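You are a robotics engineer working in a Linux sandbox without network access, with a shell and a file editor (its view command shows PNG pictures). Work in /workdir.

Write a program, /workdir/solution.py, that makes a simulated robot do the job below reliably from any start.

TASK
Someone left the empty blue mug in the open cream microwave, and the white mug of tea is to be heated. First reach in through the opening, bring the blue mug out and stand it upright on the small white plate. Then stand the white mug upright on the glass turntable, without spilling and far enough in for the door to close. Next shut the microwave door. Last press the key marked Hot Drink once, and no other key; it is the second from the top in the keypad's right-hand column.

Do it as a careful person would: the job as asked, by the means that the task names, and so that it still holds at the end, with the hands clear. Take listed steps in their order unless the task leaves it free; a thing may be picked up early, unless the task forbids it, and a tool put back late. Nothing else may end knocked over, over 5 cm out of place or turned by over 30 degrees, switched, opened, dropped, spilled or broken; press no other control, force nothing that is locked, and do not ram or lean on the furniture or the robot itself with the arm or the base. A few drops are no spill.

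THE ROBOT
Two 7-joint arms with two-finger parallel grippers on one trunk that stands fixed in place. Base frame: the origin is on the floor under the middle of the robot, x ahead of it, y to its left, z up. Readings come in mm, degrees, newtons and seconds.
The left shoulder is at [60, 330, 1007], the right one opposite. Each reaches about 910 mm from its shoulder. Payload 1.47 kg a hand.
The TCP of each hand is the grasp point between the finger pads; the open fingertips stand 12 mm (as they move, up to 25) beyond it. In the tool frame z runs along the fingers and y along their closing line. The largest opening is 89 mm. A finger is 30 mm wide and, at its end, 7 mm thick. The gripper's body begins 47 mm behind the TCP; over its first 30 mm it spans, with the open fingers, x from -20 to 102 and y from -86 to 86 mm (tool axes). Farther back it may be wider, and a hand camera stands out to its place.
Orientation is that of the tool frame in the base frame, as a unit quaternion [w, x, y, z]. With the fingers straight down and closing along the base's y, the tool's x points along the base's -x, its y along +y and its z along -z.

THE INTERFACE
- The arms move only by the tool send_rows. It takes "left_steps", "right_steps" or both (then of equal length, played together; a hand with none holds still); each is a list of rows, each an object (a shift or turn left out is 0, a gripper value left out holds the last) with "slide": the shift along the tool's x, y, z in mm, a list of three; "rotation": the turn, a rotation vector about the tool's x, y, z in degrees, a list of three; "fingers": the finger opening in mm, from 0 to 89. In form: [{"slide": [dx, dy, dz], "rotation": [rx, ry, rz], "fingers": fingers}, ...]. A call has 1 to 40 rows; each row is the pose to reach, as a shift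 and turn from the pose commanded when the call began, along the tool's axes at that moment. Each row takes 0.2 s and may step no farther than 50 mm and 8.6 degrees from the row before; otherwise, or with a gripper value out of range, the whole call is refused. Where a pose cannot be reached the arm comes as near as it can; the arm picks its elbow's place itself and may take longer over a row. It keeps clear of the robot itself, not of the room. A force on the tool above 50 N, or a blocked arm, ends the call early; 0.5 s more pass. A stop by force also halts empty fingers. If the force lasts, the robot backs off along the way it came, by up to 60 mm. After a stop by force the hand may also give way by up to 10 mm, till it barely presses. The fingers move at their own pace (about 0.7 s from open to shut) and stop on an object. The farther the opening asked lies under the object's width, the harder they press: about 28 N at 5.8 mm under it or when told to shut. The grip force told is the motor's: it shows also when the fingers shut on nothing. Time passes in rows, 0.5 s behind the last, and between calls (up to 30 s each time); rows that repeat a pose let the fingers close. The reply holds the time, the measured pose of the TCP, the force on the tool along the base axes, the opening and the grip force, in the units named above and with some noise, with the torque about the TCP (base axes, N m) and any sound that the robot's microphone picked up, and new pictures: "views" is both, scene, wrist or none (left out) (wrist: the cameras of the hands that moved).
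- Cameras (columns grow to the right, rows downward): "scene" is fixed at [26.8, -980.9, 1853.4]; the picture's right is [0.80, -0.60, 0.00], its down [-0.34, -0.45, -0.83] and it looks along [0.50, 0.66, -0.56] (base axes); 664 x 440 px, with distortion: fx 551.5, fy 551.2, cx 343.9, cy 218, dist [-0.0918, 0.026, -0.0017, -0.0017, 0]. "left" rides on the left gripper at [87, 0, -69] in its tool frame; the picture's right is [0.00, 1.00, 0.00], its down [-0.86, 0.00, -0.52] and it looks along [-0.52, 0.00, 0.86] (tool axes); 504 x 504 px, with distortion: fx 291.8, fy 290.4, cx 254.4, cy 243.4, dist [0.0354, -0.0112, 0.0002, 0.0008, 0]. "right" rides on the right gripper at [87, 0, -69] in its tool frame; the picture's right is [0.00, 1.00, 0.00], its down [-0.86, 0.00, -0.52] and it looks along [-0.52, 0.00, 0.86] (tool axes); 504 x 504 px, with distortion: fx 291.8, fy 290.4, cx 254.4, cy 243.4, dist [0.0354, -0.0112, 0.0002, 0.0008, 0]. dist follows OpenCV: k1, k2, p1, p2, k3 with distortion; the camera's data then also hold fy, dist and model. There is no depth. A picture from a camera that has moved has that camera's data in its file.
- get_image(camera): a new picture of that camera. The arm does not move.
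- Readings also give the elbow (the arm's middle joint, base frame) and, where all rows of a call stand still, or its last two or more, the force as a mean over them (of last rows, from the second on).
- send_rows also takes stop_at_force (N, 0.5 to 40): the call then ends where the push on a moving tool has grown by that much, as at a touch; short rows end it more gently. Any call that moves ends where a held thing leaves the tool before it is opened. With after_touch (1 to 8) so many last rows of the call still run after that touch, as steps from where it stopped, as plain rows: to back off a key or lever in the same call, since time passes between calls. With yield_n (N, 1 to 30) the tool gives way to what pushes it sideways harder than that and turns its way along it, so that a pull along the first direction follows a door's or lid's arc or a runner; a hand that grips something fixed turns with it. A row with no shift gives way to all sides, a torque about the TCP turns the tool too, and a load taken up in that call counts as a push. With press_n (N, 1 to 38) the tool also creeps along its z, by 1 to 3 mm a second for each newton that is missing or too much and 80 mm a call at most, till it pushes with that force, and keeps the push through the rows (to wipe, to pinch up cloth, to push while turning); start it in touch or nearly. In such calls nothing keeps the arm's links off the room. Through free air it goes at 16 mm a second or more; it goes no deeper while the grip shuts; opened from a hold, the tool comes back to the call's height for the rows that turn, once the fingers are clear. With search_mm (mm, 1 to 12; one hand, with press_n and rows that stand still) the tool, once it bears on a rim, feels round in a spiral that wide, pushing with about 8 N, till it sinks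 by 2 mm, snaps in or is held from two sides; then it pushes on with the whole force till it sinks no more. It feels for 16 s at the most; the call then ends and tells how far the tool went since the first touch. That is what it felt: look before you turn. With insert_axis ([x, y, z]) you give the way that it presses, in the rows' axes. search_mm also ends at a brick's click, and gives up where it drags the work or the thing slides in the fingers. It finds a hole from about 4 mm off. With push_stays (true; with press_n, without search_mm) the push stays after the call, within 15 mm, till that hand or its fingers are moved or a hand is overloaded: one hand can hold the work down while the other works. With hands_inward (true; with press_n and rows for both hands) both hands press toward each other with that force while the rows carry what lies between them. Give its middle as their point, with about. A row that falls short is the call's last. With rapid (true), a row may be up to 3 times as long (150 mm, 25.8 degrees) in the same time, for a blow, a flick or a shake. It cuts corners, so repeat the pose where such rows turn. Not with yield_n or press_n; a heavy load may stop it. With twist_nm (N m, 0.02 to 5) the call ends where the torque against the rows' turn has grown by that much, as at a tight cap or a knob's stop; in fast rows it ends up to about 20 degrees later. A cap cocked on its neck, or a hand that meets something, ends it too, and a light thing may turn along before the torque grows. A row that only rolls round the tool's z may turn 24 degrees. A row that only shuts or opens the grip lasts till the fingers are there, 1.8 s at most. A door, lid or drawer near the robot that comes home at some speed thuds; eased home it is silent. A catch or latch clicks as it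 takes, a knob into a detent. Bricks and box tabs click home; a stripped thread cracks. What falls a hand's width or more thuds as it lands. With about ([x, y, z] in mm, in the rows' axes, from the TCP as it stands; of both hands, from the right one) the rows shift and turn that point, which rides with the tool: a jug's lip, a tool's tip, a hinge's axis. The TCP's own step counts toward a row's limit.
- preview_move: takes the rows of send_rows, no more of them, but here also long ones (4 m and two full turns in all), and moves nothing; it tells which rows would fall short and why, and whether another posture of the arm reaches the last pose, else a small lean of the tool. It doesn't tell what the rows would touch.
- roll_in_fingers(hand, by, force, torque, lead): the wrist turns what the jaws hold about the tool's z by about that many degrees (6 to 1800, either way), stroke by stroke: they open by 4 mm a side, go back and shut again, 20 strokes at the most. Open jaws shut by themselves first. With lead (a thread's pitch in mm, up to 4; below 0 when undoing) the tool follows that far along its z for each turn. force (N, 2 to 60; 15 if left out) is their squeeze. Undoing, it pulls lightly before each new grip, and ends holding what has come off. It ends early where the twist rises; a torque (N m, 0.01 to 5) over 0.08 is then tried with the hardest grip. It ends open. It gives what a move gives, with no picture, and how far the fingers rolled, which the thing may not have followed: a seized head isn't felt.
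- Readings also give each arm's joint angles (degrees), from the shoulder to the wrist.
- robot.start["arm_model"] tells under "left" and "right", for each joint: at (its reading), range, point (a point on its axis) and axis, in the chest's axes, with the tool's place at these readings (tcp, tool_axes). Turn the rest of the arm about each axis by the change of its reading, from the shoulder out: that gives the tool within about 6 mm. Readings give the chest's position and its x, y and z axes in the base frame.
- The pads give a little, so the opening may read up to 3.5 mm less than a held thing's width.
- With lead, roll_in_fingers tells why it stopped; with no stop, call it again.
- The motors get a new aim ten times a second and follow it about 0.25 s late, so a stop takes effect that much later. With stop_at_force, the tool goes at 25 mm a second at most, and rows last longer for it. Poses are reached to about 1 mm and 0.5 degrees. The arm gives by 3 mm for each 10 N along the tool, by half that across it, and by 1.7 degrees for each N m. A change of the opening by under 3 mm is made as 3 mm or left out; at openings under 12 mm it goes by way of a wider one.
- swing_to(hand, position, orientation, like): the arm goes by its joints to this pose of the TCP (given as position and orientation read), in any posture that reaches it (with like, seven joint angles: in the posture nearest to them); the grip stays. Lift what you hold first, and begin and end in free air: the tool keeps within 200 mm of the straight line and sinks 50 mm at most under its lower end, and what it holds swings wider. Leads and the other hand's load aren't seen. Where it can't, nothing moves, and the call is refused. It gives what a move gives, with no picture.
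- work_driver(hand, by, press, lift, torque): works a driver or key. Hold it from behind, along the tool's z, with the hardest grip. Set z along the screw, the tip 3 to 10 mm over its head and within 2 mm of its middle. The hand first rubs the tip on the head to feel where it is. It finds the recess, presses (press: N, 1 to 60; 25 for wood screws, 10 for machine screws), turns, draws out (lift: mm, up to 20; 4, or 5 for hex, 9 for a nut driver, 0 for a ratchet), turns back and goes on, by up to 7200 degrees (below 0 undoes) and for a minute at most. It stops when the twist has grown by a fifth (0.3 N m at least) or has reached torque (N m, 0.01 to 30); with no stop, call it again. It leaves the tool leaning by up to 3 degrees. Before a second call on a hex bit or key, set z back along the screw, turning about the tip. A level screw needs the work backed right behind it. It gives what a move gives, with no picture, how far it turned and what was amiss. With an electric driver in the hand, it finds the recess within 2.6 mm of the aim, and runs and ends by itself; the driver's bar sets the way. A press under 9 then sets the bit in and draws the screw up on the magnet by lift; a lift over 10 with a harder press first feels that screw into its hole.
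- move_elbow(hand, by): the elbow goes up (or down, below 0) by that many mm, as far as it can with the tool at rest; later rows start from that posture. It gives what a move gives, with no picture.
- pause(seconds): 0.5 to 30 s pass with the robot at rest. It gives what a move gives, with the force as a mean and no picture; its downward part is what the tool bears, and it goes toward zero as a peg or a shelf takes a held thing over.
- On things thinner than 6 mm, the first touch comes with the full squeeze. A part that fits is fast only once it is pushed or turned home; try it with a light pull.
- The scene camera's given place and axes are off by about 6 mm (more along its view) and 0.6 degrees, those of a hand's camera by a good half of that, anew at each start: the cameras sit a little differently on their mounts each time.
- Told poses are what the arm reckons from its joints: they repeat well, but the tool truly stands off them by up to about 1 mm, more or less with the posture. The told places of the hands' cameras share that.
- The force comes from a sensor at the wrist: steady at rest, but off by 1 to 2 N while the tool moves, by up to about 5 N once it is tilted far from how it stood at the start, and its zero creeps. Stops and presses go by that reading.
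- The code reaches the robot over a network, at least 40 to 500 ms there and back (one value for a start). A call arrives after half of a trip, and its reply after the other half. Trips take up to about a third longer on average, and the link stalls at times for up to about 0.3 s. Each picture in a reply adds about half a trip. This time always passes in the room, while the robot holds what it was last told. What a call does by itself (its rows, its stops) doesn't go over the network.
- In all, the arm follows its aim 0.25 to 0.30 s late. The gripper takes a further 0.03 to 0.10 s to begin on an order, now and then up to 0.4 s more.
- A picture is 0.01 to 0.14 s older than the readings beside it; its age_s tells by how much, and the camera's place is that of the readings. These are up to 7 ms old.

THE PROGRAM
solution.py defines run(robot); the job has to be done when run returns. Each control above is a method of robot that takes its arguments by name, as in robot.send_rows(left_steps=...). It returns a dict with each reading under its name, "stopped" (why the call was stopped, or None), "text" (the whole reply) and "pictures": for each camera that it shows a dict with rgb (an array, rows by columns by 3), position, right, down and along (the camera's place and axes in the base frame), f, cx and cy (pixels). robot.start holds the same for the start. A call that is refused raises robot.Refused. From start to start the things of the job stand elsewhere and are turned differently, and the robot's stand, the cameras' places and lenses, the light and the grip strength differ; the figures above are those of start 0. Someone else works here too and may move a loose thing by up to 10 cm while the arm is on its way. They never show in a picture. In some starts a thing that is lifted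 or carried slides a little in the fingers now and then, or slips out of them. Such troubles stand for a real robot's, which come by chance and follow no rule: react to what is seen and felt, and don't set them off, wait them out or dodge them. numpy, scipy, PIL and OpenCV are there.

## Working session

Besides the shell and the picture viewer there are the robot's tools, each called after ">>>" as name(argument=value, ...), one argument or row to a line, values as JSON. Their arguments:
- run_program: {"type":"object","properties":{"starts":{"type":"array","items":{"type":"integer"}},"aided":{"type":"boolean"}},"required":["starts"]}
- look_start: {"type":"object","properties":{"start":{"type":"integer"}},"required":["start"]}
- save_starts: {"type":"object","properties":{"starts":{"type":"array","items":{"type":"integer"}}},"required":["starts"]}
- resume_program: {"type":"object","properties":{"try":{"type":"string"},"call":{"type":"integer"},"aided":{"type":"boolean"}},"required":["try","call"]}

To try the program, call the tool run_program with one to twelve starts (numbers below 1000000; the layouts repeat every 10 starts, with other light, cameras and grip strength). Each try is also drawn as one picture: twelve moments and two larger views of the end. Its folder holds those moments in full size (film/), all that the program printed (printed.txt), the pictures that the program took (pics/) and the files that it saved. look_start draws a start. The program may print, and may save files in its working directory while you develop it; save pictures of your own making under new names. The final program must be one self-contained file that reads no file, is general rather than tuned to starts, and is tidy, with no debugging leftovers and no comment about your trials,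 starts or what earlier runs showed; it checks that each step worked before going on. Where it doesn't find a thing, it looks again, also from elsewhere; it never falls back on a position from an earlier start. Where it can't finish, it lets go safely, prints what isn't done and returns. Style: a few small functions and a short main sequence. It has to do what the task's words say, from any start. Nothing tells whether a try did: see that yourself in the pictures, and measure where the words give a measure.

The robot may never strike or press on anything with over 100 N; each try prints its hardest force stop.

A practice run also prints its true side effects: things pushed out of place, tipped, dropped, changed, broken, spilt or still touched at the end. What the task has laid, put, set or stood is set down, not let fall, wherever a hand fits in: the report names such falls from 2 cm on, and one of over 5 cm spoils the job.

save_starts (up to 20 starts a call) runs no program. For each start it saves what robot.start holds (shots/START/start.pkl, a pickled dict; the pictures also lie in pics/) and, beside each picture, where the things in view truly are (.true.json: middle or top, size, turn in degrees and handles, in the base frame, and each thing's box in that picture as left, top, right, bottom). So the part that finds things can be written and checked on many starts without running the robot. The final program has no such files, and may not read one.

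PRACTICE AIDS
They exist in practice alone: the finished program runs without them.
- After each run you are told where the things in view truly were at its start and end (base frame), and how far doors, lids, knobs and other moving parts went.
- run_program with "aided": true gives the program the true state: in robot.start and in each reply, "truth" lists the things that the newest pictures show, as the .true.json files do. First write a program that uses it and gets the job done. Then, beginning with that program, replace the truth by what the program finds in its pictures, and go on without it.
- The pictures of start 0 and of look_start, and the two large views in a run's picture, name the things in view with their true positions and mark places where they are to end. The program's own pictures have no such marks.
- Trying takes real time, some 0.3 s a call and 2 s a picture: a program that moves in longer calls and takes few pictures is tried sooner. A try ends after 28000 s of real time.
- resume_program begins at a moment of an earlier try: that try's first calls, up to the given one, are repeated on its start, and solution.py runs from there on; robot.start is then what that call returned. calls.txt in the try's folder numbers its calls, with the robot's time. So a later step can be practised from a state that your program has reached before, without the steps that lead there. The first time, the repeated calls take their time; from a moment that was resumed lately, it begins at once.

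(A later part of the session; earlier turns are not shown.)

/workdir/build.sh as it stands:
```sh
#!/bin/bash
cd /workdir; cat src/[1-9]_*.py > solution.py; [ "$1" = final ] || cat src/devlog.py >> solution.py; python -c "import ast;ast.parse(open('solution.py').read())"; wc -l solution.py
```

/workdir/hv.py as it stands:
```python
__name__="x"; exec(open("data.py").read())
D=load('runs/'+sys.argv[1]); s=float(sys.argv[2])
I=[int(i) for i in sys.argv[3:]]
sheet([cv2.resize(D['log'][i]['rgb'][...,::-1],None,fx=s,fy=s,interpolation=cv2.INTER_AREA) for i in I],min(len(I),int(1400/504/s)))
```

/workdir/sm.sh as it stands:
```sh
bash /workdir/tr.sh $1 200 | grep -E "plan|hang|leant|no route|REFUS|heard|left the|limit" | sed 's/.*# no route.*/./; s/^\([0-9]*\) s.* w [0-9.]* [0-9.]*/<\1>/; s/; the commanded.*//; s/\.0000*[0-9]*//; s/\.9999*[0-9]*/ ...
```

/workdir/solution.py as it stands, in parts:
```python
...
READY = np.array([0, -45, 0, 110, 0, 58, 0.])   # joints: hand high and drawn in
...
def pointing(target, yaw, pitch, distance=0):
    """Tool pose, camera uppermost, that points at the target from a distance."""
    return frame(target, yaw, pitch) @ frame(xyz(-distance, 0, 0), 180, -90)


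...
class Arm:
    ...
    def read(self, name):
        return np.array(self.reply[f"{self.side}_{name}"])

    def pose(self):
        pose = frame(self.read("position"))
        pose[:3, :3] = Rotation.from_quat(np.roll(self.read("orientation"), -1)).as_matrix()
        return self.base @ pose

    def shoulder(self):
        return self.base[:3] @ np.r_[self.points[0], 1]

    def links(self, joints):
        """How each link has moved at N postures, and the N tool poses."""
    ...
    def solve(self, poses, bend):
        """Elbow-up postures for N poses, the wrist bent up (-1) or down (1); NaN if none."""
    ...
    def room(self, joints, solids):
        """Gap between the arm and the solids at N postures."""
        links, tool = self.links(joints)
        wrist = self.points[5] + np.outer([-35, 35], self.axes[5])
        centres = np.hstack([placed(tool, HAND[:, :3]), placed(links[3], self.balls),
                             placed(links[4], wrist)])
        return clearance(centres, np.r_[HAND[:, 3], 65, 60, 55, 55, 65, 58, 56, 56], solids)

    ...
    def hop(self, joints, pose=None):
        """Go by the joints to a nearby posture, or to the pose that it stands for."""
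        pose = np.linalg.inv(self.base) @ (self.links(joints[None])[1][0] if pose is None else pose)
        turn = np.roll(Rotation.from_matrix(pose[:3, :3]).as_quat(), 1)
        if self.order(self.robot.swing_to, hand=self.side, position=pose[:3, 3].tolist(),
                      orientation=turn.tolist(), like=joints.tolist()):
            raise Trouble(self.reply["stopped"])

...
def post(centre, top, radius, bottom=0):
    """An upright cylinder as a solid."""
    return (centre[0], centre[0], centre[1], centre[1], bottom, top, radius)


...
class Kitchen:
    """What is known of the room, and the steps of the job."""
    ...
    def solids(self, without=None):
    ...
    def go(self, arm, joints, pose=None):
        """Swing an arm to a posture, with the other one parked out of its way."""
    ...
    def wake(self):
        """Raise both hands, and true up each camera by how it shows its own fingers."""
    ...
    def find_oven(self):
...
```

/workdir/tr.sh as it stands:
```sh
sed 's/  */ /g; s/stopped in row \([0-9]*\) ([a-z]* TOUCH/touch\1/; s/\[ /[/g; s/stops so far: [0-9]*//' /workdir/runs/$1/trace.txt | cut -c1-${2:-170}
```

```bash
cd /workdir && tail -6 runs/014_start19/calls.txt | cut -c1-400; bash tr.sh 014_start19 200 | grep -v "no route" | grep -v "fit held" | head -90
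```

```text
76 144.6 s get_image
77 147.9 s swing_to
78 147.9 s get_image
79 150.7 s swing_to
80 152.4 s swing_to
81 154.7 s swing_to
1 send_ r 1.2 [320 -28 1290] [44 2 6 57 0 120 -130] F [0.4 -0.3 -0.2] w 88.9 0.0 
2 swing r 3.4 [416 -161 1346] [23 -21 2 84 0 89 -65] F [-0.6 -0.3 -0.8] w 88.9 0.0 
3 swing r 5.5 [416 -330 1396] [0 -45 0 110 0 58 0] F [-0.4 -0.6 -1.9] w 88.9 0.1 
4 PIC 0 r ('m', 763, 294, 996, -160, 0) ('s', 935, -266, 880, -176, 0) ('m', 574, -90, 917, -97, 0)
 # fit wake [5.2 0.3 -6.2] 0.65
5 send_ l 6.6 [308 242 1290] [48 -25 -16 83 -8 121 -150] F [0.3 0. 0.3] w 88.9 0.0 
6 swing l 9.0 [383 270 1326] [24 -35 -8 97 -4 90 -75] F [0.2 0. 0.2] w 88.9 0.1 
7 swing l 11.2 [416 330 1395] [0 -45 0 110 0 58 0] F [0.3 0.2 -0.2] w 88.9 0.0 
8 PIC 1 l
 # fit wake [2.2 1.8 0.6] 0.64
9 PIC 2 l
 # fit search_oven [-675.9 -508.9 0. 0.7] 0.75
10 swing l 19.9 [461 292 1215] [4 -49 0 143 10 32 -13] F [0.2 0. -0.1] w 88.9 0.0 
11 PIC 3 l
 # fit find_oven [2.5 -251.8 1057.3 0.1] 0.74
12 swing l 22.5 [612 281 1154] [8 -16 0 140 16 -13 -10] F [0.9 0.1 -0.3] w 88.9 0.0 
13 swing l 24.3 [655 286 1030] [-16 22 35 136 28 -64 -23] F [0.3 0.4 -0.3] w 88.9 0.0 
14 PIC 4 l
 # fit search_mug [98.6 -196.9 948. ] 0.6
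 # fit refine_mug [100.1 -196.8 946.8 -158.5] 0.61
 # fit search_mug [98.5 -196.9 948. ] 0.6
 # fit refine_mug [100.2 -196.7 946.8 -158.5] 0.61
15 swing l 28.6 [644 258 991] [-12 9 26 140 23 -32 -18] F [0.8 0.2 -0.2] w 88.9 0.1 
16 swing l 30.0 [584 254 955] [-13 -4 25 143 23 0 -16] F [0.7 0.3 -0.5] w 88.9 0.1 
17 swing l 32.2 [541 84 1038] [16 -11 11 133 9 20 -5] F [0.7 0.3 -0.6] w 88.9 0.2 
18 swing l 33.5 [443 -20 1126] [41 -17 1 123 -1 40 3] F [0.7 0.2 -0.5] w 88.9 0.1 
19 PIC 5 l
 # fit search_mug [-102.2 -571.9 870. ] 0.85
 # fit refine_mug [-102. -572. 869.8 -95.9] 0.81
 # fit search_mug [-102.2 -571.9 870. ] 0.85
 # fit refine_mug [-101.9 -572. 869.7 -95.9] 0.81
20 swing l 38.4 [570 -105 1145] [39 11 3 90 -13 41 19] F [0.5 0.3 -0.4] w 88.9 0.0 
21 swing l 39.8 [677 -173 1099] [44 39 -2 59 -21 41 33] F [1. 0. -0.9] w 88.9 0.1 
22 PIC 6 l
 # fit search_plate [259.8 -760.3 870. 0. ] 0.91
 # plan blue left -1 [71.3 0. 61.5] [-1. 0. -0.2] [-115. -410. 870.] 180.0
23 swing l 48.0 [564 -218 1087] [49 26 -1 80 -5 33 25] F [0.2 0.7 -0.8] w 88.9 0.0 
24 swing l 49.4 [580 -106 1096] [40 10 2 113 16 0 5] F [0.3 0.3 -0.7] w 88.9 0.1 
25 swing l 51.0 [560 121 1074] [40 -6 -4 145 41 -33 -17] F [0.7 0.4 -0.3] w 88.9 0.1 
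26 swing l 52.5 [647 250 1022] [30 25 0 124 59 -62 -27] F [0.6 0.3 0.2] w 88.9 0.1 
27 PIC 7 l
 # fit refine_mug [99.5 -196.7 948.6 -159.4] 0.67
28 send_ l 54.3 [645 252 1022] [29 24 0 125 58 -61 -26] F [0.6 0.3 -0.2] w 88.9 0.1 
29 send_ l 57.9 [714 277 1010] [25 33 -4 113 53 -55 -26] F [0.5 0.1 0. ] w 88.9 0.0 
30 send_ l 59.3 [714 277 1010] [25 33 -4 113 53 -55 -26] F [0.9 -0.2 -0.1] w 13.7 28.1 
31 send_ l 60.5 [714 277 1024] [25 31 -4 113 54 -54 -28] F [0.7 0. -3. ] w 13.7 27.9 
32 send_ l 66.1 [595 278 1024] [29 16 0 139 55 -64 -20] F [0.4 0.2 -3.1] w 13.7 28.6 
33 PIC 8 l ('m', 644, 295, 1011, -160, 0)
 # hang [-0.2 -0.3 0.1] 0.7
34 send_ l 72.6 [527 279 964] [30 21 2 152 54 -76 -6] F [0.4 -0.2 -2.8] w 13.7 28.2 
35 PIC 9 l ('m', 576, 296, 951, -160, 0)
 # hang [-0.5 -0.5 -0.5] 0.7
36 send_ l 75.5 [508 184 950] [37 25 7 150 54 -79 -6] F [0.5 0. -3.3] w 13.7 27.2 
37 PIC 10 l ('m', 560, 191, 936, -171, 0)
 # hang [0.3 0.1 -0.2] 0.5
38 send_ l 78.3 [494 91 946] [43 28 11 145 54 -79 -9] F [0.7 0.1 -3.2] w 13.7 27.7 
39 swing l 79.3 [494 91 946] [54 27 0 145 55 -76 -6] F [0.1 -0.1 -3.3] w 13.7 28.7 
40 PIC 11 l ('m', 545, 90, 930, 179, 3)
 # hang [-3.2 -0.1 -4.7] 2.4
41 send_ l 81.9 [494 91 935] [53 30 0 145 54 -78 -4] F [1.3 0. -2.1] w 13.7 27.4 touch7; the commanded pose now lies on the row's line, as far along as the tool got
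42 send_ l 83.3 [494 91 935] [53 29 0 145 54 -77 -5] F [0.5 0.3 -0.3] w 88.5 0.0 
43 send_ l 85.0 [420 92 948] [59 24 7 153 66 -81 -4] F [0.6 0.2 -0.5] w 88.5 0.0 
44 PIC 12 l ('m', 544, 88, 917, -179, 0)
 # fit refine_mug [-115.7 -411.3 869.8 -177.8] 0.68
 # plan blue right 1 [69.7 0. 72. ] [-0.8 0. -0.6] [259.8 -760.3 879. ] 150.0
45 swing l 93.3 [388 -185 1037] [63 10 7 132 39 -36 -4] F [0.6 -0.3 -0.6] w 88.5 0.0 
46 swing l 95.1 [530 11 1260] [31 -18 3 121 19 11 -2] F [0.5 -0.3 -0.3] w 88.5 0.1 
47 swing l 96.8 [416 331 1396] [0 -45 0 110 0 58 0] F [0.6 0.1 -0.2] w 88.5 0.1 
48 swing r 99.5 [527 -160 1200] [30 -21 1 117 -36 53 55] F [-0.6 -0.4 -1.3] w 88.9 0.1 
49 swing r 101.5 [432 85 988] [53 3 8 124 -74 47 110] F [-0.3 -0.4 -1.8] w 88.9 0.0 
50 swing r 102.4 [432 86 985] [53 4 8 124 -75 48 112] F [-0.5 -0.5 -1.6] w 88.9 0.1 
51 PIC 13 r
 # fit refine_mug [-116.2 -413.8 868.9 -178.1] 0.67
52 send_ r 104.1 [433 83 985] [53 3 8 125 -75 48 112] F [-0.6 -0.4 -1.8] w 88.9 0.1 
53 send_ r 107.7 [494 86 941] [56 13 -2 118 -80 41 115] F [-0.7 -0.4 -1.7] w 88.9 0.0 
54 send_ r 109.2 [493 86 941] [56 13 -2 118 -80 41 115] F [-0.7 -0.4 -1.5] w 13.7 28.7 
55 send_ r 110.6 [493 85 957] [55 11 -2 119 -79 41 113] F [-0.7 -0.4 -4.9] w 13.7 27.7 
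56 send_ r 112.9 [496 71 1065] [54 2 0 115 -67 46 96] F [-0.9 0.1 -4.8] w 13.7 28.5 
57 PIC 14 r ('m', 548, 72, 1041, 180, 1)
 # hang [0.3 0.2 -0. ] 0.4
58 send_ r 115.6 [523 -43 1064] [49 -5 -3 122 -65 52 99] F [-0.5 -0.2 -4.5] w 13.7 27.9 
59 PIC 15 r ('m', 571, -54, 1037, 165, 4)
 # hang [-4. 1.8 -6.4] 3.8
60 send_ r 118.5 [611 -89 1070] [42 3 -8 113 -65 46 94] F [-1. 0.2 -4.9] w 13.7 28.0 
61 PIC 16 r ('m', 658, -103, 1042, 161, 7)
 # hang [-4. 1.5 -4.9] 7.0
62 send_ r 121.5 [622 -158 1046] [38 0 -12 120 -70 38 95] F [-0.8 0. -4.7] w 13.7 28.0 
63 swing r 122.6 [622 -159 1046] [38 0 -12 120 -71 38 96] F [-0.4 -0.4 -4.6] w 13.7 28.0 
64 PIC 17 r ('m', 669, -174, 1017, 160, 7)
 # hang [-0.4 0. -0.3] 7.2
```

View /workdir/runs/014_start19/film.png

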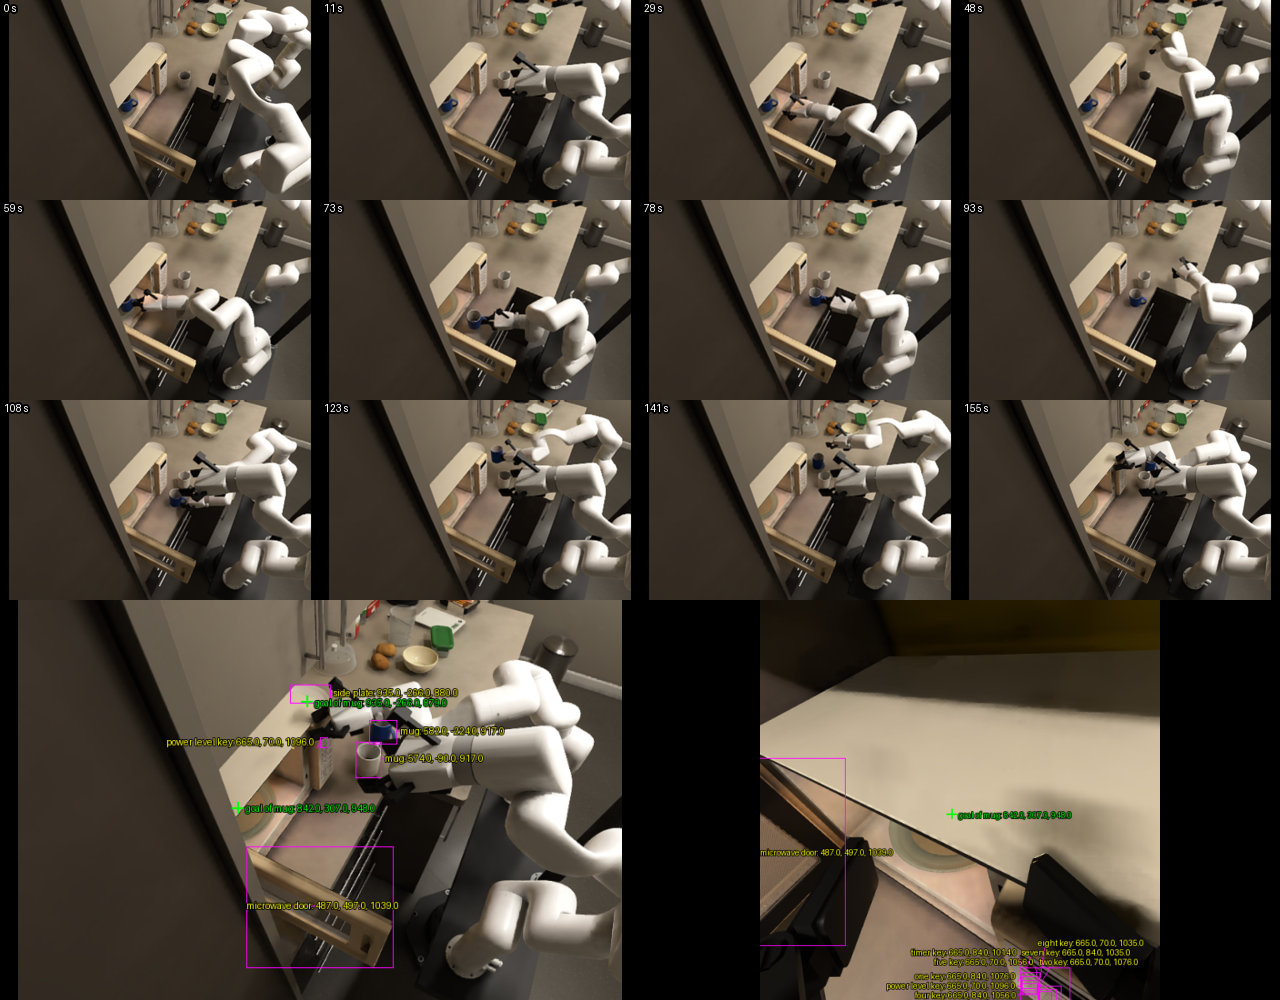

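```bash
cd /workdir && cat > src/x_swing.py <<'EOF'

def _run(robot):
    k=Kitchen(robot); k.wake(); k.find_oven()
    k.go(k.arms[0],READY)
    rg=np.random.default_rng(1); out=[]
    for arm in k.arms:
        k.arm=arm
        q=READY.copy(); n=0
        other=k.arms[arm is k.arms[0]]
        S=k.solids()+[post(p,1700,100,1300) for p in np.linspace(other.shoulder(),other.pose()[:3,3],4)]+[(-300,400,-2000,0,0,1000,0)]
        while n<22:
            g=q+rg.uniform(-30,30,7); g[2]=0
            if (g<[-5,-45,0,70,-100,-70,-120]).any() or (g>[70,35,0,145,100,70,120]).any(): continue
            if arm.room(np.linspace(q,g,8),S).min()<min(90,arm.room(q[None],S)[0]-1) or arm.room(g[None],S)[0]<90: continue
            n+=1
            try:
                arm.hop(g); a=arm.read("joint angles"); E=arm.pose()@np.linalg.inv(arm.links(a[None])[1][0])
                e=(arm.pose()-arm.links(a[None])[1][0])[:3,3]
                arm.hop(g,E@arm.links(g[None])[1][0]); b=arm.read("joint angles")
                print(arm.side[0],g.round().astype(int),(a-g).round().astype(int),(b-g).round().astype(int),e.round(1),round(np.degrees(Rotation.from_matrix(E[:3,:3]).magnitude()),2))
            except robot.Refused as e: print(g.round(),e); continue
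            q=g
        k.go(arm,READY)
EOF
./build.sh && cp solution.py /tmp/full_dev.py && cat src/x_swing.py >> solution.py
```

```text
937 solution.py
```

>>> run_program(
  starts=[5],
  aided=true,
)

```text
start 5: the program ran to its end; ended at 148 s after 105 calls; force stops 0; side effects: none; picture: runs/015_start5/film.png
truly, at the start (base frame, mm): mug middle [863.0, 194.0, 996.0], turned -160.0 degrees; side plate middle [961.0, -299.0, 880.0], turned 107.0 degrees; mug middle [746.0, -202.0, 917.0], turned 77.0 degrees; microwave turntable top [942.0, 207.0, 948.0], turned -90.0 degrees; microwave door middle [587.0, 397.0, 1039.0], turned to 90.0 degrees (shut 0.0, open 100.0); hot drink key middle [764.0, -67.0, 1068.0], slid to -0.0 (shut 0.0, open 1.0)
truly, at the end (base frame, mm): mug middle [863.0, 194.0, 996.0], turned -160.0 degrees; side plate middle [961.0, -299.0, 880.0], turned 107.0 degrees; mug middle [746.0, -202.0, 917.0], turned 77.0 degrees; microwave turntable top [942.0, 207.0, 948.0], turned -90.0 degrees; microwave door middle [587.0, 397.0, 1039.0], turned to 90.0 degrees (shut 0.0, open 100.0); hot drink key middle [764.0, -67.0, 1068.0], slid to -0.0 (shut 0.0, open 1.0)
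truly, parts that move: microwave door turns from 0 (shut) to 100 (open) degrees: 90 at the start, 90 to 90 on the way, 90 at the end; hot drink key slides from 0 (shut) to 1 (open) mm: -0 at the start, -0 to -0 on the way, -0 at the end; one key slides from 0 (shut) to 1 (open) mm: -0 at the start, -0 to -0 on the way, -0 at the end; power level key slides from 0 (shut) to 1 (open) mm: -0 at the start, -0 to -0 on the way, -0 at the end; two key slides from 0 (shut) to 1 (open) mm: -0 at the start, -0 to -0 on the way, -0 at the end; four key slides from 0 (shut) to 1 (open) mm: -0 at the start, -0 to -0 on the way, -0 at the end; three key slides from 0 (shut) to 1 (open) mm: -0 at the start, -0 to -0 on the way, -0 at the end; five key slides from 0 (shut) to 1 (open) mm: -0 at the start, -0 to -0 on the way, -0 at the end
 -0.2] 0.04
l [ 23 -11   0 119 -56 -59  -4] [0 0 0 0 0 0 0] [0 0 0 0 0 0 0] [ 0.5  0.9 -0.2] 0.17
l [ 17  -9   0 106 -61 -61  14] [ 5  0 -4  0 -1  1  0] [ 5  0 -4  0 -1  0  0] [ 0.2  0.8 -0.5] 0.11
l [ 25  -5   0  88 -85 -67  -8] [-2  0  2  0  0  0  0] [-2  0  2  0  0  0  0] [-0.4  0.   0. ] 0.14
l [ 17  17   0  92 -68 -42  14] [ 1  0 -1 -1 -1  0  1] [ 1  0 -1  0  0  0  1] [ 0.4  0.8 -1. ] 0.11
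r [ -4 -39   0 105  11  48   6] [ 1  0  0 -1  0  1  0] [1 0 0 0 0 0 0] [-0.3  0.2 -0.6] 0.11
r [ 13 -39   0  80  36  63 -13] [ 0  0  0  0 -1  0  0] [ 0  0  0  0 -1  0  0] [-0.7  0.5 -0.5] 0.13
r [ 16 -39   0  77  58  56 -13] [0 0 0 0 0 0 0] [0 0 0 0 0 0 0] [-0.3  0.2 -0.2] 0.09
r [  8 -17   0  84  87  70   7] [ 1  0 -1  0  0  0  0] [ 1  0 -1  0  0  0  0] [-0.4  0.  -0.3] 0.17
r [ 32 -31   0  78  87  51  26] [ 0  0  0  0 -1  0  0] [1 0 0 0 0 0 0] [ 0.1  0.2 -0.3] 0.11
r [ 15 -25   0  75  91  70   9] [ 1  0  0  0  0 -1  0] [ 2  0  0  0 -1 -1  0] [-0.3 -0.  -0.2] 0.11
r [ 32 -40   0 102  83  57  23] [0 0 0 0 0 0 0] [0 0 0 0 0 0 0] [-0.6  0.3 -0.3] 0.08
r [  9 -41   0 105  89  65  19] [ 1  0  0  0 -1 -1  0] [ 1  0  0  0 -1 -1  0] [-0.4  0.1 -0.2] 0.09
r [ -5 -18   0  76  60  55  44] [-2  0  1  0  1  1  0] [-2  0  1  0  1  0  0] [-0.5  0.9 -0. ] 0.13
r [ 14 -20   0 104  54  38  40] [ 0  0  0  0  1  0 -1] [-1  0  0  0  1  0  0] [-0.1  0.9 -0.7] 0.16
r [ 24 -11   0 105  67  53  52] [-3  0  3  0  1  0  0] [-3  0  3  0  1  0  0] [-0.5  0.4  0.3] 0.03
r [ -3 -34   0  90  54  68  74] [1 0 0 0 0 0 0] [1 0 0 0 0 0 0] [-0.2 -0.1 -0.4] 0.11
r [ 18 -42   0 111  34  50  82] [-1  0  0  0  1  0 -1] [-1  0  0  0  1  0 -1] [-0.4 -0.1 -0. ] 0.14
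r [ 21 -33   0  89  62  69 102] [0 0 0 0 0 0 0] [0 0 0 0 0 0 0] [-0.3  0.5 -0.5] 0.08
r [ 24 -16   0  87  67  61  86] [-1  0  1  0  0  0  0] [-1  0  1  0  1  0  0] [-0.1 -0.1 -0.3] 0.17
r [ 37 -17   0 113  51  55  72] [-1  0  1  0  1  0 -1] [-1  0  1  0  1  0 -1] [-0.6  0.5  0.1] 0.09
r [ 57  10   0 110  70  69  73] [-3  0  3  0  0  0  0] [-3  0  3  0  0 -1  0] [ 0.1 -0.4  0.2] 0.12
r [ 45  -4   0 110  52  55  96] [ 3  0 -3  0  0  0  0] [ 3  0 -3  0  0  0  0] [-0.6  0.1  0.3] 0.16
r [ 33 -14   0  97  42  52  87] [-1  0  1  0  1  0 -1] [-2  0  1  0  1  0 -1] [-0.2  0.5  0. ] 0.05
r [ 26 -25   0 124  57  45 110] [1 0 0 0 0 0 0] [0 0 0 0 0 0 0] [-0.4 -0.1  0.8] 0.13
r [  6 -26   0 129  71  35  80] [0 0 0 0 0 0 0] [0 0 0 0 0 0 0] [-0.2  0.2 -0.2] 0.12
r [ 10 -45   0 103  79  43  97] [ 2  0  0  0 -1 -1  0] [ 2  0  0  0 -1 -1  0] [-1.  -0.   0.3] 0.03
```

```bash
cd /workdir && head -19 runs/015_start5/printed.txt | sed 's/  */ /g' | cut -d']' -f1,2; for r in runs/01[1-4]*; do bash tr.sh ${r#runs/} 200 | grep " swing " | python -c "
import sys,re
prev=None
for l in sys.stdin:
    m=re.match(r'(\d+) (\w+) ([lr]) \S+ \[(.*?)\] \[(.*?)\]',l)
    if m:
        q=list(map(int,m[5].split()))
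        if abs(q[2]*q[1])>200 and int(m[1])>8: print('$r'[5:],m[1],m[3],m[4],q)
"; done
```

```text
l [ 19 -34 0 91 18 39 -25] [1 0 0 0 0 0 0
l [ 40 -12 0 90 5 10 -16] [-1 0 1 0 0 0 1
l [ 20 -13 0 85 10 -19 -6] [-1 0 0 0 -1 0 1
l [ 0 -20 0 71 5 -42 2] [0 0 0 0 0 0 0
l [ -2 -14 0 85 -3 -45 -6] [-1 0 1 0 0 0 0
l [ 14 -13 0 112 -9 -58 15] [0 0 0 0 0 0 0
l [ 42 -5 0 114 -20 -64 41] [-4 0 4 0 0 0 0
l [ 42 -34 0 142 -33 -49 38] [0 0 0 0 0 0 0
l [ 25 -10 0 130 -3 -63 59] [ 0 0 0 0 -1 0 0
l [ 51 -39 0 122 -28 -57 45] [0 0 0 0 0 0 0
l [ 46 -41 0 111 -56 -38 18] [ 1 0 0 0 1 0 -1
l [ 22 -13 0 101 -78 -45 9] [-1 0 0 0 0 0 0
l [ 44 -18 0 127 -71 -68 -15] [-1 0 1 0 0 0 0
l [ 42 -42 0 134 -99 -49 3] [-1 0 0 0 1 0 0
l [ 45 -39 0 129 -95 -21 0] [-1 0 1 0 0 -1 0
l [ 30 -39 0 128 -92 -38 17] [0 0 0 0 0 0 0
l [ 23 -10 0 116 -73 -40 3] [1 0 0 0 0 0 0
l [ 12 -8 0 107 -45 -60 10] [ 1 0 -1 0 0 0 0
l [ 23 -11 0 119 -56 -59 -4] [0 0 0 0 0 0 0
011_start7 23 r 413 102 1349 [22, -14, 21, 95, 26, 46, -18]
012_start19 13 l 655 286 1030 [-16, 22, 35, 135, 29, -63, -23]
012_start19 16 l 494 99 1152 [15, -31, 11, 148, -10, -3, -8]
012_start7 52 r 580 -119 1377 [-11, -20, 26, 105, 50, 25, -29]
012_start7 166 l 909 210 1014 [16, 61, -4, 61, 33, -24, -24]
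014_start19 13 l 655 286 1030 [-16, 22, 35, 136, 28, -64, -23]
014_start19 15 l 644 258 991 [-12, 9, 26, 140, 23, -32, -18]
014_start19 81 r 668 114 1199 [70, 27, -36, 82, 88, 1, -61]
014_start21 13 l 655 286 1030 [-16, 22, 35, 135, 28, -64, -24]
014_start21 15 l 645 258 992 [-12, 9, 27, 139, 24, -32, -19]
014_start23 13 l 756 287 1030 [-13, 36, 33, 112, 28, -56, -34]
014_start23 15 l 739 297 1103 [-14, 16, 24, 119, 19, -30, -25]
014_start23 99 l 605 -100 935 [18, 44, 25, 116, -2, -56, -16]
014_start26 113 l 377 385 1424 [62, -32, -17, 74, 128, -78, -154]sed: can't read /workdir/runs/013_start7/trace.txt: No such file or directory
```

```bash
cd /workdir && cat > src/x_swing.py <<'EOF'

def _run(robot):
    k=Kitchen(robot); k.wake(); k.find_oven(); arm=k.arms[0]
    P=pointing((130,-192,1008),8,8,160); g=arm.solve(P[None],-1)[0]
    def show(t,g): print(t,g.round().astype(int),arm.read("joint angles").round().astype(int),arm.read("elbow").round(),[l for l in arm.reply['text'].split('\n') if not l.startswith(('left','right','chest'))])
    k.go(arm,g,P); show('first',g)
    arm.hop(g,P); show('again',g)
    arm.hop(g); show('fk',g)
    for yaw,pitch,d in ((8,8,180),(8,8,220),(8,15,220),(20,8,220),(20,8,160),(14,8,160),(8,8,160),(0,8,160),(-8,8,160),(0,15,160),(0,22,190)):
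        P=pointing((130,-192,1008),yaw,pitch,d); g=arm.solve(P[None],-1)[0]
        try: arm.hop(g,P); show((yaw,pitch,d),g)
        except robot.Refused as e: print(e)
EOF
./build.sh && cat src/x_swing.py >> solution.py
```

```text
937 solution.py
```

>>> run_program(
  starts=[19],
  aided=true,
)

```text
start 19: the program ran to its end; ended at 40 s after 26 calls; force stops 0; side effects: none; picture: runs/016_start19/film.png
truly, at the start (base frame, mm): mug middle [763.0, 294.0, 996.0], turned -160.0 degrees; side plate middle [935.0, -266.0, 880.0], turned -176.0 degrees; mug middle [574.0, -90.0, 917.0], turned -97.0 degrees; microwave door middle [487.0, 497.0, 1039.0], turned to 90.0 degrees (shut 0.0, open 100.0); hot drink key middle [664.0, 33.0, 1068.0], slid to -0.0 (shut 0.0, open 1.0); reheat key middle [664.0, 33.0, 1094.0], slid to -0.0 (shut 0.0, open 1.0); power level key middle [665.0, 70.0, 1096.0], slid to -0.0 (shut 0.0, open 1.0); three key middle [664.0, 56.0, 1076.0], slid to -0.0 (shut 0.0, open 1.0); two key middle [665.0, 70.0, 1076.0], slid to -0.0 (shut 0.0, open 1.0); soup key middle [664.0, 33.0, 1045.0], slid to -0.0 (shut 0.0, open 1.0); six key middle [664.0, 56.0, 1056.0], slid to -0.0 (shut 0.0, open 1.0); one key middle [665.0, 84.0, 1076.0], slid to -0.0 (shut 0.0, open 1.0); five key middle [665.0, 70.0, 1056.0], slid to -0.0 (shut 0.0, open 1.0); nine key middle [664.0, 56.0, 1035.0], slid to -0.0 (shut 0.0, open 1.0); four key middle [665.0, 84.0, 1056.0], slid to -0.0 (shut 0.0, open 1.0); baked potato key middle [664.0, 33.0, 1023.0], slid to -0.0 (shut 0.0, open 1.0)
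truly, at the end (base frame, mm): mug middle [763.0, 294.0, 996.0], turned -160.0 degrees; side plate middle [935.0, -266.0, 880.0], turned -176.0 degrees; mug middle [574.0, -90.0, 917.0], turned -97.0 degrees; microwave door middle [487.0, 497.0, 1039.0], turned to 90.0 degrees (shut 0.0, open 100.0); hot drink key middle [664.0, 33.0, 1068.0], slid to -0.0 (shut 0.0, open 1.0); one key middle [665.0, 84.0, 1076.0], slid to -0.0 (shut 0.0, open 1.0); four key middle [665.0, 84.0, 1056.0], slid to -0.0 (shut 0.0, open 1.0); seven key middle [665.0, 84.0, 1035.0], slid to -0.0 (shut 0.0, open 1.0); timer key middle [665.0, 84.0, 1014.0], slid to -0.0 (shut 0.0, open 1.0); two key middle [665.0, 70.0, 1076.0], slid to -0.0 (shut 0.0, open 1.0); power level key middle [665.0, 70.0, 1096.0], slid to -0.0 (shut 0.0, open 1.0); five key middle [665.0, 70.0, 1056.0], slid to -0.0 (shut 0.0, open 1.0); eight key middle [665.0, 70.0, 1035.0], slid to -0.0 (shut 0.0, open 1.0); glass turntable tray middle [842.0, 307.0, 951.0], turned -90.0 degrees; zero key middle [665.0, 70.0, 1014.0], slid to -0.0 (shut 0.0, open 1.0); turntable carrier middle [842.0, 307.0, 940.0], turned to -0.0 degrees (shut 0.0, open 90.0)
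truly, parts that move: microwave door turns from 0 (shut) to 100 (open) degrees: 90 at the start, 90 to 90 on the way, 90 at the end; hot drink key slides from 0 (shut) to 1 (open) mm: -0 at the start, -0 to -0 on the way, -0 at the end; reheat key slides from 0 (shut) to 1 (open) mm: -0 at the start, -0 to -0 on the way, -0 at the end; power level key slides from 0 (shut) to 1 (open) mm: -0 at the start, -0 to -0 on the way, -0 at the end; three key slides from 0 (shut) to 1 (open) mm: -0 at the start, -0 to -0 on the way, -0 at the end; two key slides from 0 (shut) to 1 (open) mm: -0 at the start, -0 to -0 on the way, -0 at the end; soup key slides from 0 (shut) to 1 (open) mm: -0 at the start, -0 to -0 on the way, -0 at the end; six key slides from 0 (shut) to 1 (open) mm: -0 at the start, -0 to -0 on the way, -0 at the end
first [ 15  18   0 137  26 -59 -11] [-16  22  35 135  29 -63 -24] [ 212.  343. 1263.] ['time: 24.7']
again [ 15  18   0 137  26 -59 -11] [ 15  18   0 137  26 -59 -11] [ 196.  294. 1269.] ['time: 26.2']
fk [ 15  18   0 137  26 -59 -11] [ 15  18   0 137  26 -59 -11] [ 196.  294. 1269.] ['time: 27.1']
(8, 8, 180) [ 16  15   0 141  27 -60 -11] [ 16  15   1 141  27 -60 -11] [ 183.  295. 1276.] ['time: 28.0']
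(8, 8, 220) [ 19  10   0 148  30 -62 -11] [ 17   9   2 148  30 -62 -11] [ 155.  299. 1287.] ['time: 28.9']
(8, 15, 220) [ 21   0   0 145  40 -46 -22] [ 18   0   2 145  40 -46 -22] [ 109.  311. 1300.] ['time: 30.1']
(20, 8, 220) [ 33  19   0 131  60 -66 -25] [ 33  19   0 132  60 -66 -25] [ 182.  250. 1266.] ['time: 31.3']
(20, 8, 160) [ 27  26   0 123  55 -62 -26] [ 29  26  -2 123  55 -61 -25] [ 214.  247. 1248.] ['time: 32.3']
(14, 8, 160) [ 22  21   0 131  41 -60 -18] [ 22  21  -1 131  41 -60 -17] [ 204.  272. 1261.] ['time: 33.5']
(8, 8, 160) [ 15  18   0 137  26 -59 -11] [ 17  18  -2 137  25 -59 -10] [ 196.  291. 1269.] ['time: 34.6']
(0, 8, 160) [  3  16   0 140   3 -59  -1] [  4  16  -1 140   4 -59  -1] [ 193.  321. 1273.] ['time: 35.9']
(-8, 8, 160) [ -8  17   0 138 -19 -59   8] [ -8  17   0 139 -19 -59   8] [ 195.  349. 1272.] ['time: 37.1']
(0, 15, 160) [  4   8   0 140   4 -43  -2] [  2   8   2 140   4 -44  -3] [ 154.  325. 1289.] ['time: 38.4']
(0, 22, 190) [  5  -4   0 142   9 -26  -7] [  3  -4   2 142   8 -26  -6] [  92.  327. 1303.] ['time: 39.6']
```

```bash
cd /workdir && rm -f viz/a.png; python hv.py 014_start19 0.7 21 22 5; bash sm.sh 014_start21; bash tr.sh 014_start21 150 | grep -v "no route" | grep -v "fit held" | tail -32
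```

```text
 
 blue left -1 [71.3 0. 61.5] [-1. 0. -0.2] [-115. -570. 870.] 160.0 [-1.8 -1. -1.8] 0.1 [-2. -0.5 -1.7] 0.2 [-1.1 -0.7 -1. ] 0.3 [-5.5 0.4 -10.3] 4.9 [0.8 -0.3 0.9] 4.4 [-0.7 -0. -0.6] 5.5 
 blue right 1 [0. 0. 74.] [-0.3 -0.2 -1. ] [85.9 -714.6 879. ] 150.0 [1.1 -0.2 -0.9] 0.5 [0.9 -0.1 -0.9] 0.5 [0.9 0. 0.1] 0.6 [1. -0.2 -0.1] 0.2 [1.5 0. -0.2] 0.4 [1.4 -0.5 -0.1] 0.5 
 blue right 1 [0. 0. 74.] [-0. -0. -1.] [8.8 -726. 879. ] 150.0 [-1. -0.3 1.3] 1.0 [-1.6 -0.5 0.8] 0.8 [-0.5 -0.3 1.9] 0.8 [-0.5 -0.8 1.4] 0.4 
 blue right 1 [0. 0. 74.] [-0.3 -0.2 -1. ] [86.8 -712.4 879. ] 160.0 [1.2 -0.3 -0.8] 0.3 [1.1 -0.6 -0.2] 0.2 [1. -0.2 -0.5] 0.5 [1.6 0.1 -0.3] 0.5 [1.7 0. 0. ] 0.7 [2.2 -0.3 -0.8] 0.7 
 blue right 1 [0. 0. 74.] [-0.3 -0.2 -1. ] [5. -728.7 879. ] 150.0 
 blue right 1 [0. 0. 74.] [-0.3 -0.2 -1. ] [5. -728.7 879. ] 150.0 
 blue right 1 [0. 0. 74.] [-0.3 -0.2 -1. ] [5. -728.7 879. ] 150.0 
 blue right 1 [0. 0. 74.] [-0.3 -0.2 -1. ] [5. -728.7 879. ] 150.0 
 blue right 1 [0. 0. 74.] [-0.3 -0.2 -1. ] [5. -728.7 879. ] 150.0 [1.3 -0.2 -0.5] 0.3 [0.8 -0.3 -0.5] 0.4 [1.4 0. 0.1] 0.4 [1.6 -0. 0. ] 0.5 [1. -0.2 0.3] 0.6 
 blue right 1 [0. 0. 74.] [-0.5 -0.3 -0.8] [85.8 -713.3 879. ] 150.0 [9.9 1.5 -4.1] 6.7 [1.5 -0.2 -0.2] 7.8 [0. 1.2 0.4] 6.6 
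 # fit refine_mug [-113.7 -489.9 872.2 160.1] 0.49
169 PIC 59 r
 # fit search_plate [6.5 -740.4 870. 0. ] 0.05
170 swing r 329.3 [541 0 1017] [34 8 2 104 -9 51 27] F [0.7 0.3 -0.4] w 88.4 0.1 
171 swing r 331.2 [465 -278 1136] [4 -39 0 137 12 48 -21] F [1.7 0.6 -0.2] w 88.4 0.1 
172 PIC 60 r
 # fit search_plate [85.8 -713.3 870. 0. ] 0.63
 # plan blue right 1 [0. 0. 74.] [-0.5 -0.3 -0.8] [85.8 -713.3 879. ] 150.0
173 swing r 339.8 [523 0 1006] [33 -1 5 124 -30 27 46] F [2. 0.3 0. ] w 88.4 0.0 
174 PIC 61 r
 # fit refine_mug [-113.3 -489.9 866.8 160.1] 0.52
175 send_ r 341.8 [524 -1 1006] [33 -1 5 124 -30 27 46] F [1.9 0.6 0. ] w 88.4 0.0 
176 send_ r 345.5 [566 12 944] [32 12 2 119 -37 20 51] F [1.6 0.3 -0.1] w 88.4 0.0 
177 send_ r 347.1 [566 11 944] [32 12 2 119 -37 20 51] F [1.6 0.3 0.1] w 78.9 27.5 
178 send_ r 348.6 [566 10 959] [32 10 3 119 -34 21 49] F [2.1 0.2 -3. ] w 78.9 27.8 
179 send_ r 350.9 [620 -53 982] [25 10 2 115 -25 22 36] F [1.5 0.6 -3. ] w 78.9 27.7 
180 PIC 62 r ('m', 603, -46, 956, 157, 0)
 # hang [9.9 1.5 -4.1] 6.7
181 send_ r 353.7 [686 -133 987] [19 15 -1 109 -15 22 22] F [1.2 0.7 -3.2] w 78.9 28.1 
182 PIC 63 r ('m', 670, -126, 960, 154, 0)
 # hang [1.5 -0.2 -0.2] 7.8
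183 send_ r 356.2 [752 -216 971] [10 24 -1 98 -8 23 12] F [1.8 0.5 -3. ] w 78.9 27.9 
184 PIC 64 r ('m', 736, -207, 944, 150, 0)
 # hang [0. 1.2 0.4] 6.6
 # fit search_plate [86.4 -713.3 870. 0. ] 0.51
185 send_ r 359.7 [752 -216 950] [10 26 -1 100 -8 20 12] F [1.6 0.7 -1.8] w 78.9 27.4 touch10; the commanded pose now lies on the row's line, as far a
186 send_ r 360.9 [752 -216 950] [10 26 -1 100 -8 20 12] F [1.4 0.6 -0.1] w 88.4 0.0 
187 send_ r 362.8 [709 -219 1012] [10 14 0 107 -8 25 12] F [1.9 0.5 -0.6] w 88.4 0.0 
188 PIC 65 r ('m', 736, -207, 924, 150, 0)
 # fit refine_mug [74.6 -714.1 878.3 149.7] 0.53
189 PIC 66 r
 # fit search_plate [86.2 -713.4 870. 0. ] 0.83
```

View /workdir/viz/a.png

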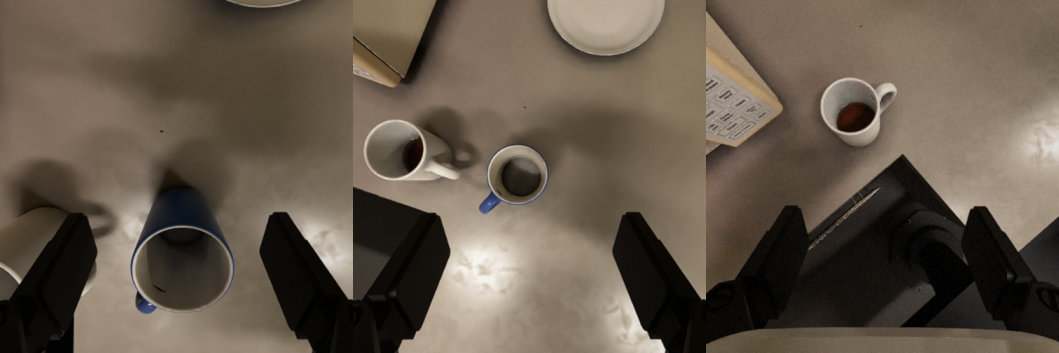

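```bash
cd /workdir && for r in 014_start21 014_start20 014_start23 014_start26 014_start28 012_start7 012_start8 012_start19; do echo $r; bash tr.sh $r 150 | grep -v "no route" | grep -v "fit held" | grep -v "# hang" | grep -B1 "search_plate" | grep -v "^--" | sed 's/ (.*//; s/# fit search_plate//' | tr '\n' ' '; echo; done
```

```text
014_start21
24 PIC 7 l   [85.9 -714.6 870. 0. ] 0.91 68 PIC 19 r   [8.8 -726. 870. 0. ] 0.3 82 PIC 25 r   [84.2 -713.4 870. 0. ] 0.56 93 PIC 28 r   [85. -714.1 870. 0. ] 0.3 102 PIC 32 r   [-2.3 -727. 870. 0. ] 0.08 105 PIC 33 r   [86.8 -712.4 870. 0. ] 0.9 117 PIC 37 r   [5. -728.7 870. 0. ] 0.29 130 PIC 43 r   [84.4 -713.5 870. 0. ] 0.62 158 PIC 54 r   [-81.5 -731.8 870. 0. ] 0.28 169 PIC 59 r   [6.5 -740.4 870. 0. ] 0.05 172 PIC 60 r   [85.8 -713.3 870. 0. ] 0.63 184 PIC 64 r   [86.4 -713.3 870. 0. ] 0.51 189 PIC 66 r   [86.2 -713.4 870. 0. ] 0.83 
014_start20
22 PIC 6 r   [73.3 -769.2 870. 0. ] 0.89 68 PIC 19 r   [72.8 -770. 870. 0. ] 0.55 73 PIC 21 r   [73.1 -769.5 870. 0. ] 0.85 
014_start23
24 PIC 7 r   [57.3 -724.1 870. 0. ] 0.88 67 PIC 18 r   [55.8 -725.5 870. 0. ] 0.53 72 PIC 20 r   [56.2 -725. 870. 0. ] 0.88 
014_start26
25 PIC 7 r   [255.5 -707.5 870. 0. ] 0.84 63 PIC 19 r   [259. -707.9 870. 0. ] 0.38 68 PIC 21 r   [258.1 -707.3 870. 0. ] 0.64 
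014_start28
24 PIC 6 l   [136. -785.3 870. 0. ] 0.83 52 PIC 15 l   [137.3 -788.4 870. 0. ] 0.47 57 PIC 17 l   [136.7 -787.4 870. 0. ] 0.72 
012_start7
24 PIC 7 r   [149.6 -691.2 870. 0. ] 0.92 70 PIC 19 r   [147.1 -689.2 870. 0. ] 0.28 75 PIC 20 r   [149.9 -691.2 870. 0. ] 0.91 95 PIC 26 r   [151.9 -691.8 870. 0. ] 0.5 100 PIC 28 r   [151.4 -691.3 870. 0. ] 0.7 
012_start8
23 PIC 6 l   [136.2 -783.1 870. 0. ] 0.91 
012_start19
21 PIC 6 l   [258.8 -762.8 870. 0. ] 0.91 
```

```bash
cd /workdir && rm -f viz/a.png; python hv.py 014_start21 0.55 15 16 17 18 19 20 21 22 23 24;  bash tr.sh 014_start21 150 | grep -v "no route" | grep -v "fit held" | grep -v "# hang" | sed -n '/^68 /,/^84 /p;/^118 /,/^145 /p' | sed 's/F \[.*//'
```

```text
68 PIC 19 r ('m', 748, -207, 941, 150, 0)
 # fit search_plate [8.8 -726. 870. 0. ] 0.3
69 send_ r 135.3 [705 -174 982] [18 25 -4 87 -3 51 14] 
70 PIC 20 r ('m', 692, -165, 956, 147, 0)
71 send_ r 137.8 [620 -112 983] [27 13 -4 103 -9 48 32] 
72 PIC 21 r ('m', 608, -100, 957, 143, 0)
73 send_ r 140.4 [563 -70 958] [32 9 -2 112 -14 44 45] 
74 PIC 22 r ('m', 551, -59, 933, 140, 0)
75 send_ r 143.1 [564 -70 944] [32 10 -2 114 -14 42 45] 
76 send_ r 144.2 [564 -70 944] [32 10 -2 114 -14 42 45] 
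77 send_ r 146.1 [540 -68 1015] [33 3 -1 111 -13 53 44] 
78 PIC 23 r ('m', 551, -59, 917, 140, 0)
 # fit refine_mug [-114.8 -570.4 868.2 140.1] 0.46
79 swing r 148.5 [538 -70 1019] [33 2 -1 111 -13 53 44] 
80 swing r 150.1 [433 -116 1126] [33 -34 0 136 -11 45 19] 
81 PIC 24 r
 # fit search_mug [-112.8 -569.5 870. ] 0.78
 # fit refine_mug [-111.7 -569.1 866.5 139.7] 0.78
 # fit search_mug [-112.8 -569.5 870. ] 0.78
 # fit refine_mug [-111.6 -569.2 866.4 139.6] 0.78
82 PIC 25 r
 # fit search_plate [84.2 -713.4 870. 0. ] 0.56
 # plan blue right 1 [0. 0. 74.] [-0. -0. -1.] [8.8 -726. 879. ] 150.0
83 swing r 160.6 [508 -91 1093] [30 -8 0 110 -6 61 26] 
84 swing r 162.1 [567 -69 1018] [28 19 -1 84 0 77 33] 
118 send_ r 219.6 [707 -174 983] [15 25 -2 87 2 50 -2] 
119 PIC 38 r ('m', 691, -167, 955, 160, 0)
120 send_ r 222.1 [622 -111 981] [23 12 -1 105 -3 44 10] 
121 PIC 39 r ('m', 607, -105, 954, 160, 1)
122 send_ r 224.6 [564 -70 959] [27 8 1 115 -7 40 19] 
123 PIC 40 r ('m', 548, -64, 931, 162, 1)
124 send_ r 227.3 [565 -70 946] [27 9 1 116 -7 38 19] 
125 send_ r 228.4 [565 -70 946] [27 9 1 116 -7 38 19] 
126 send_ r 230.1 [542 -75 1017] [27 1 2 114 -6 49 18] 
127 PIC 41 r ('m', 549, -64, 917, 162, 0)
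 # fit refine_mug [-114.1 -570.1 868.8 160.1] 0.45
128 swing r 233.5 [434 -116 1127] [33 -34 0 136 -11 45 19] 
129 PIC 42 r
 # fit search_mug [-111.9 -569.1 870. ] 0.71
 # fit refine_mug [-110.4 -568.6 865.3 162.1] 0.74
 # fit search_mug [-112. -569.1 870. ] 0.71
 # fit refine_mug [-110.3 -568.6 865.4 162.1] 0.74
130 PIC 43 r
 # fit search_plate [84.4 -713.5 870. 0. ] 0.62
 # plan blue right 1 [0. 0. 74.] [-0.3 -0.2 -1. ] [5. -728.7 879. ] 150.0
131 swing r 243.7 [546 -75 1015] [31 1 -2 114 -5 48 15] 
132 PIC 44 r
 # fit refine_mug [-114.3 -570.3 869.1 162.1] 0.46
133 swing r 246.2 [550 -77 1025] [31 1 -2 113 -5 48 15] 
134 swing r 247.7 [437 -114 1127] [31 -34 1 135 -10 44 18] 
135 PIC 45 r
 # fit search_mug [-111.5 -569.2 870. ] 0.74
 # fit refine_mug [-110.2 -568.8 865.5 162. ] 0.75
 # fit search_mug [-111.6 -569.3 870. ] 0.74
 # fit refine_mug [-110.4 -568.9 865.9 161.8] 0.75
 # plan blue right 1 [0. 0. 74.] [-0.3 -0.2 -1. ] [5. -728.7 879. ] 150.0
136 swing r 256.8 [546 -76 1015] [30 1 -1 113 -5 48 15] 
137 PIC 46 r
 # fit refine_mug [-113.3 -570. 870.2 161.8] 0.47
138 swing r 260.3 [438 -115 1127] [32 -33 0 135 -11 45 18] 
139 PIC 47 r
 # fit search_mug [-112.2 -569.4 870. ] 0.75
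 # fit refine_mug [-111. -569. 866.3 162.2] 0.75
 # fit search_mug [-112.3 -569.4 870. ] 0.75
 # fit refine_mug [-111. -569.1 866.3 162.1] 0.75
 # plan blue right 1 [0. 0. 74.] [-0.3 -0.2 -1. ] [5. -728.7 879. ] 150.0
140 swing r 269.6 [546 -76 1015] [31 1 -2 114 -5 48 15] 
141 PIC 48 r
 # fit refine_mug [-113.5 -570.1 869.9 162.1] 0.46
142 swing r 273.4 [436 -115 1127] [32 -34 1 135 -10 45 18] 
143 PIC 49 r
 # fit search_mug [-112.2 -569.2 870. ] 0.75
 # fit refine_mug [-110.9 -568.9 866.1 162. ] 0.76
 # fit search_mug [-112.2 -569.2 870. ] 0.75
 # fit refine_mug [-111. -568.9 866.8 162. ] 0.76
 # plan blue right 1 [0. 0. 74.] [-0.3 -0.2 -1. ] [5. -728.7 879. ] 150.0
144 swing r 283.6 [545 -75 1016] [30 1 -1 114 -6 48 16] 
145 PIC 50 r
```

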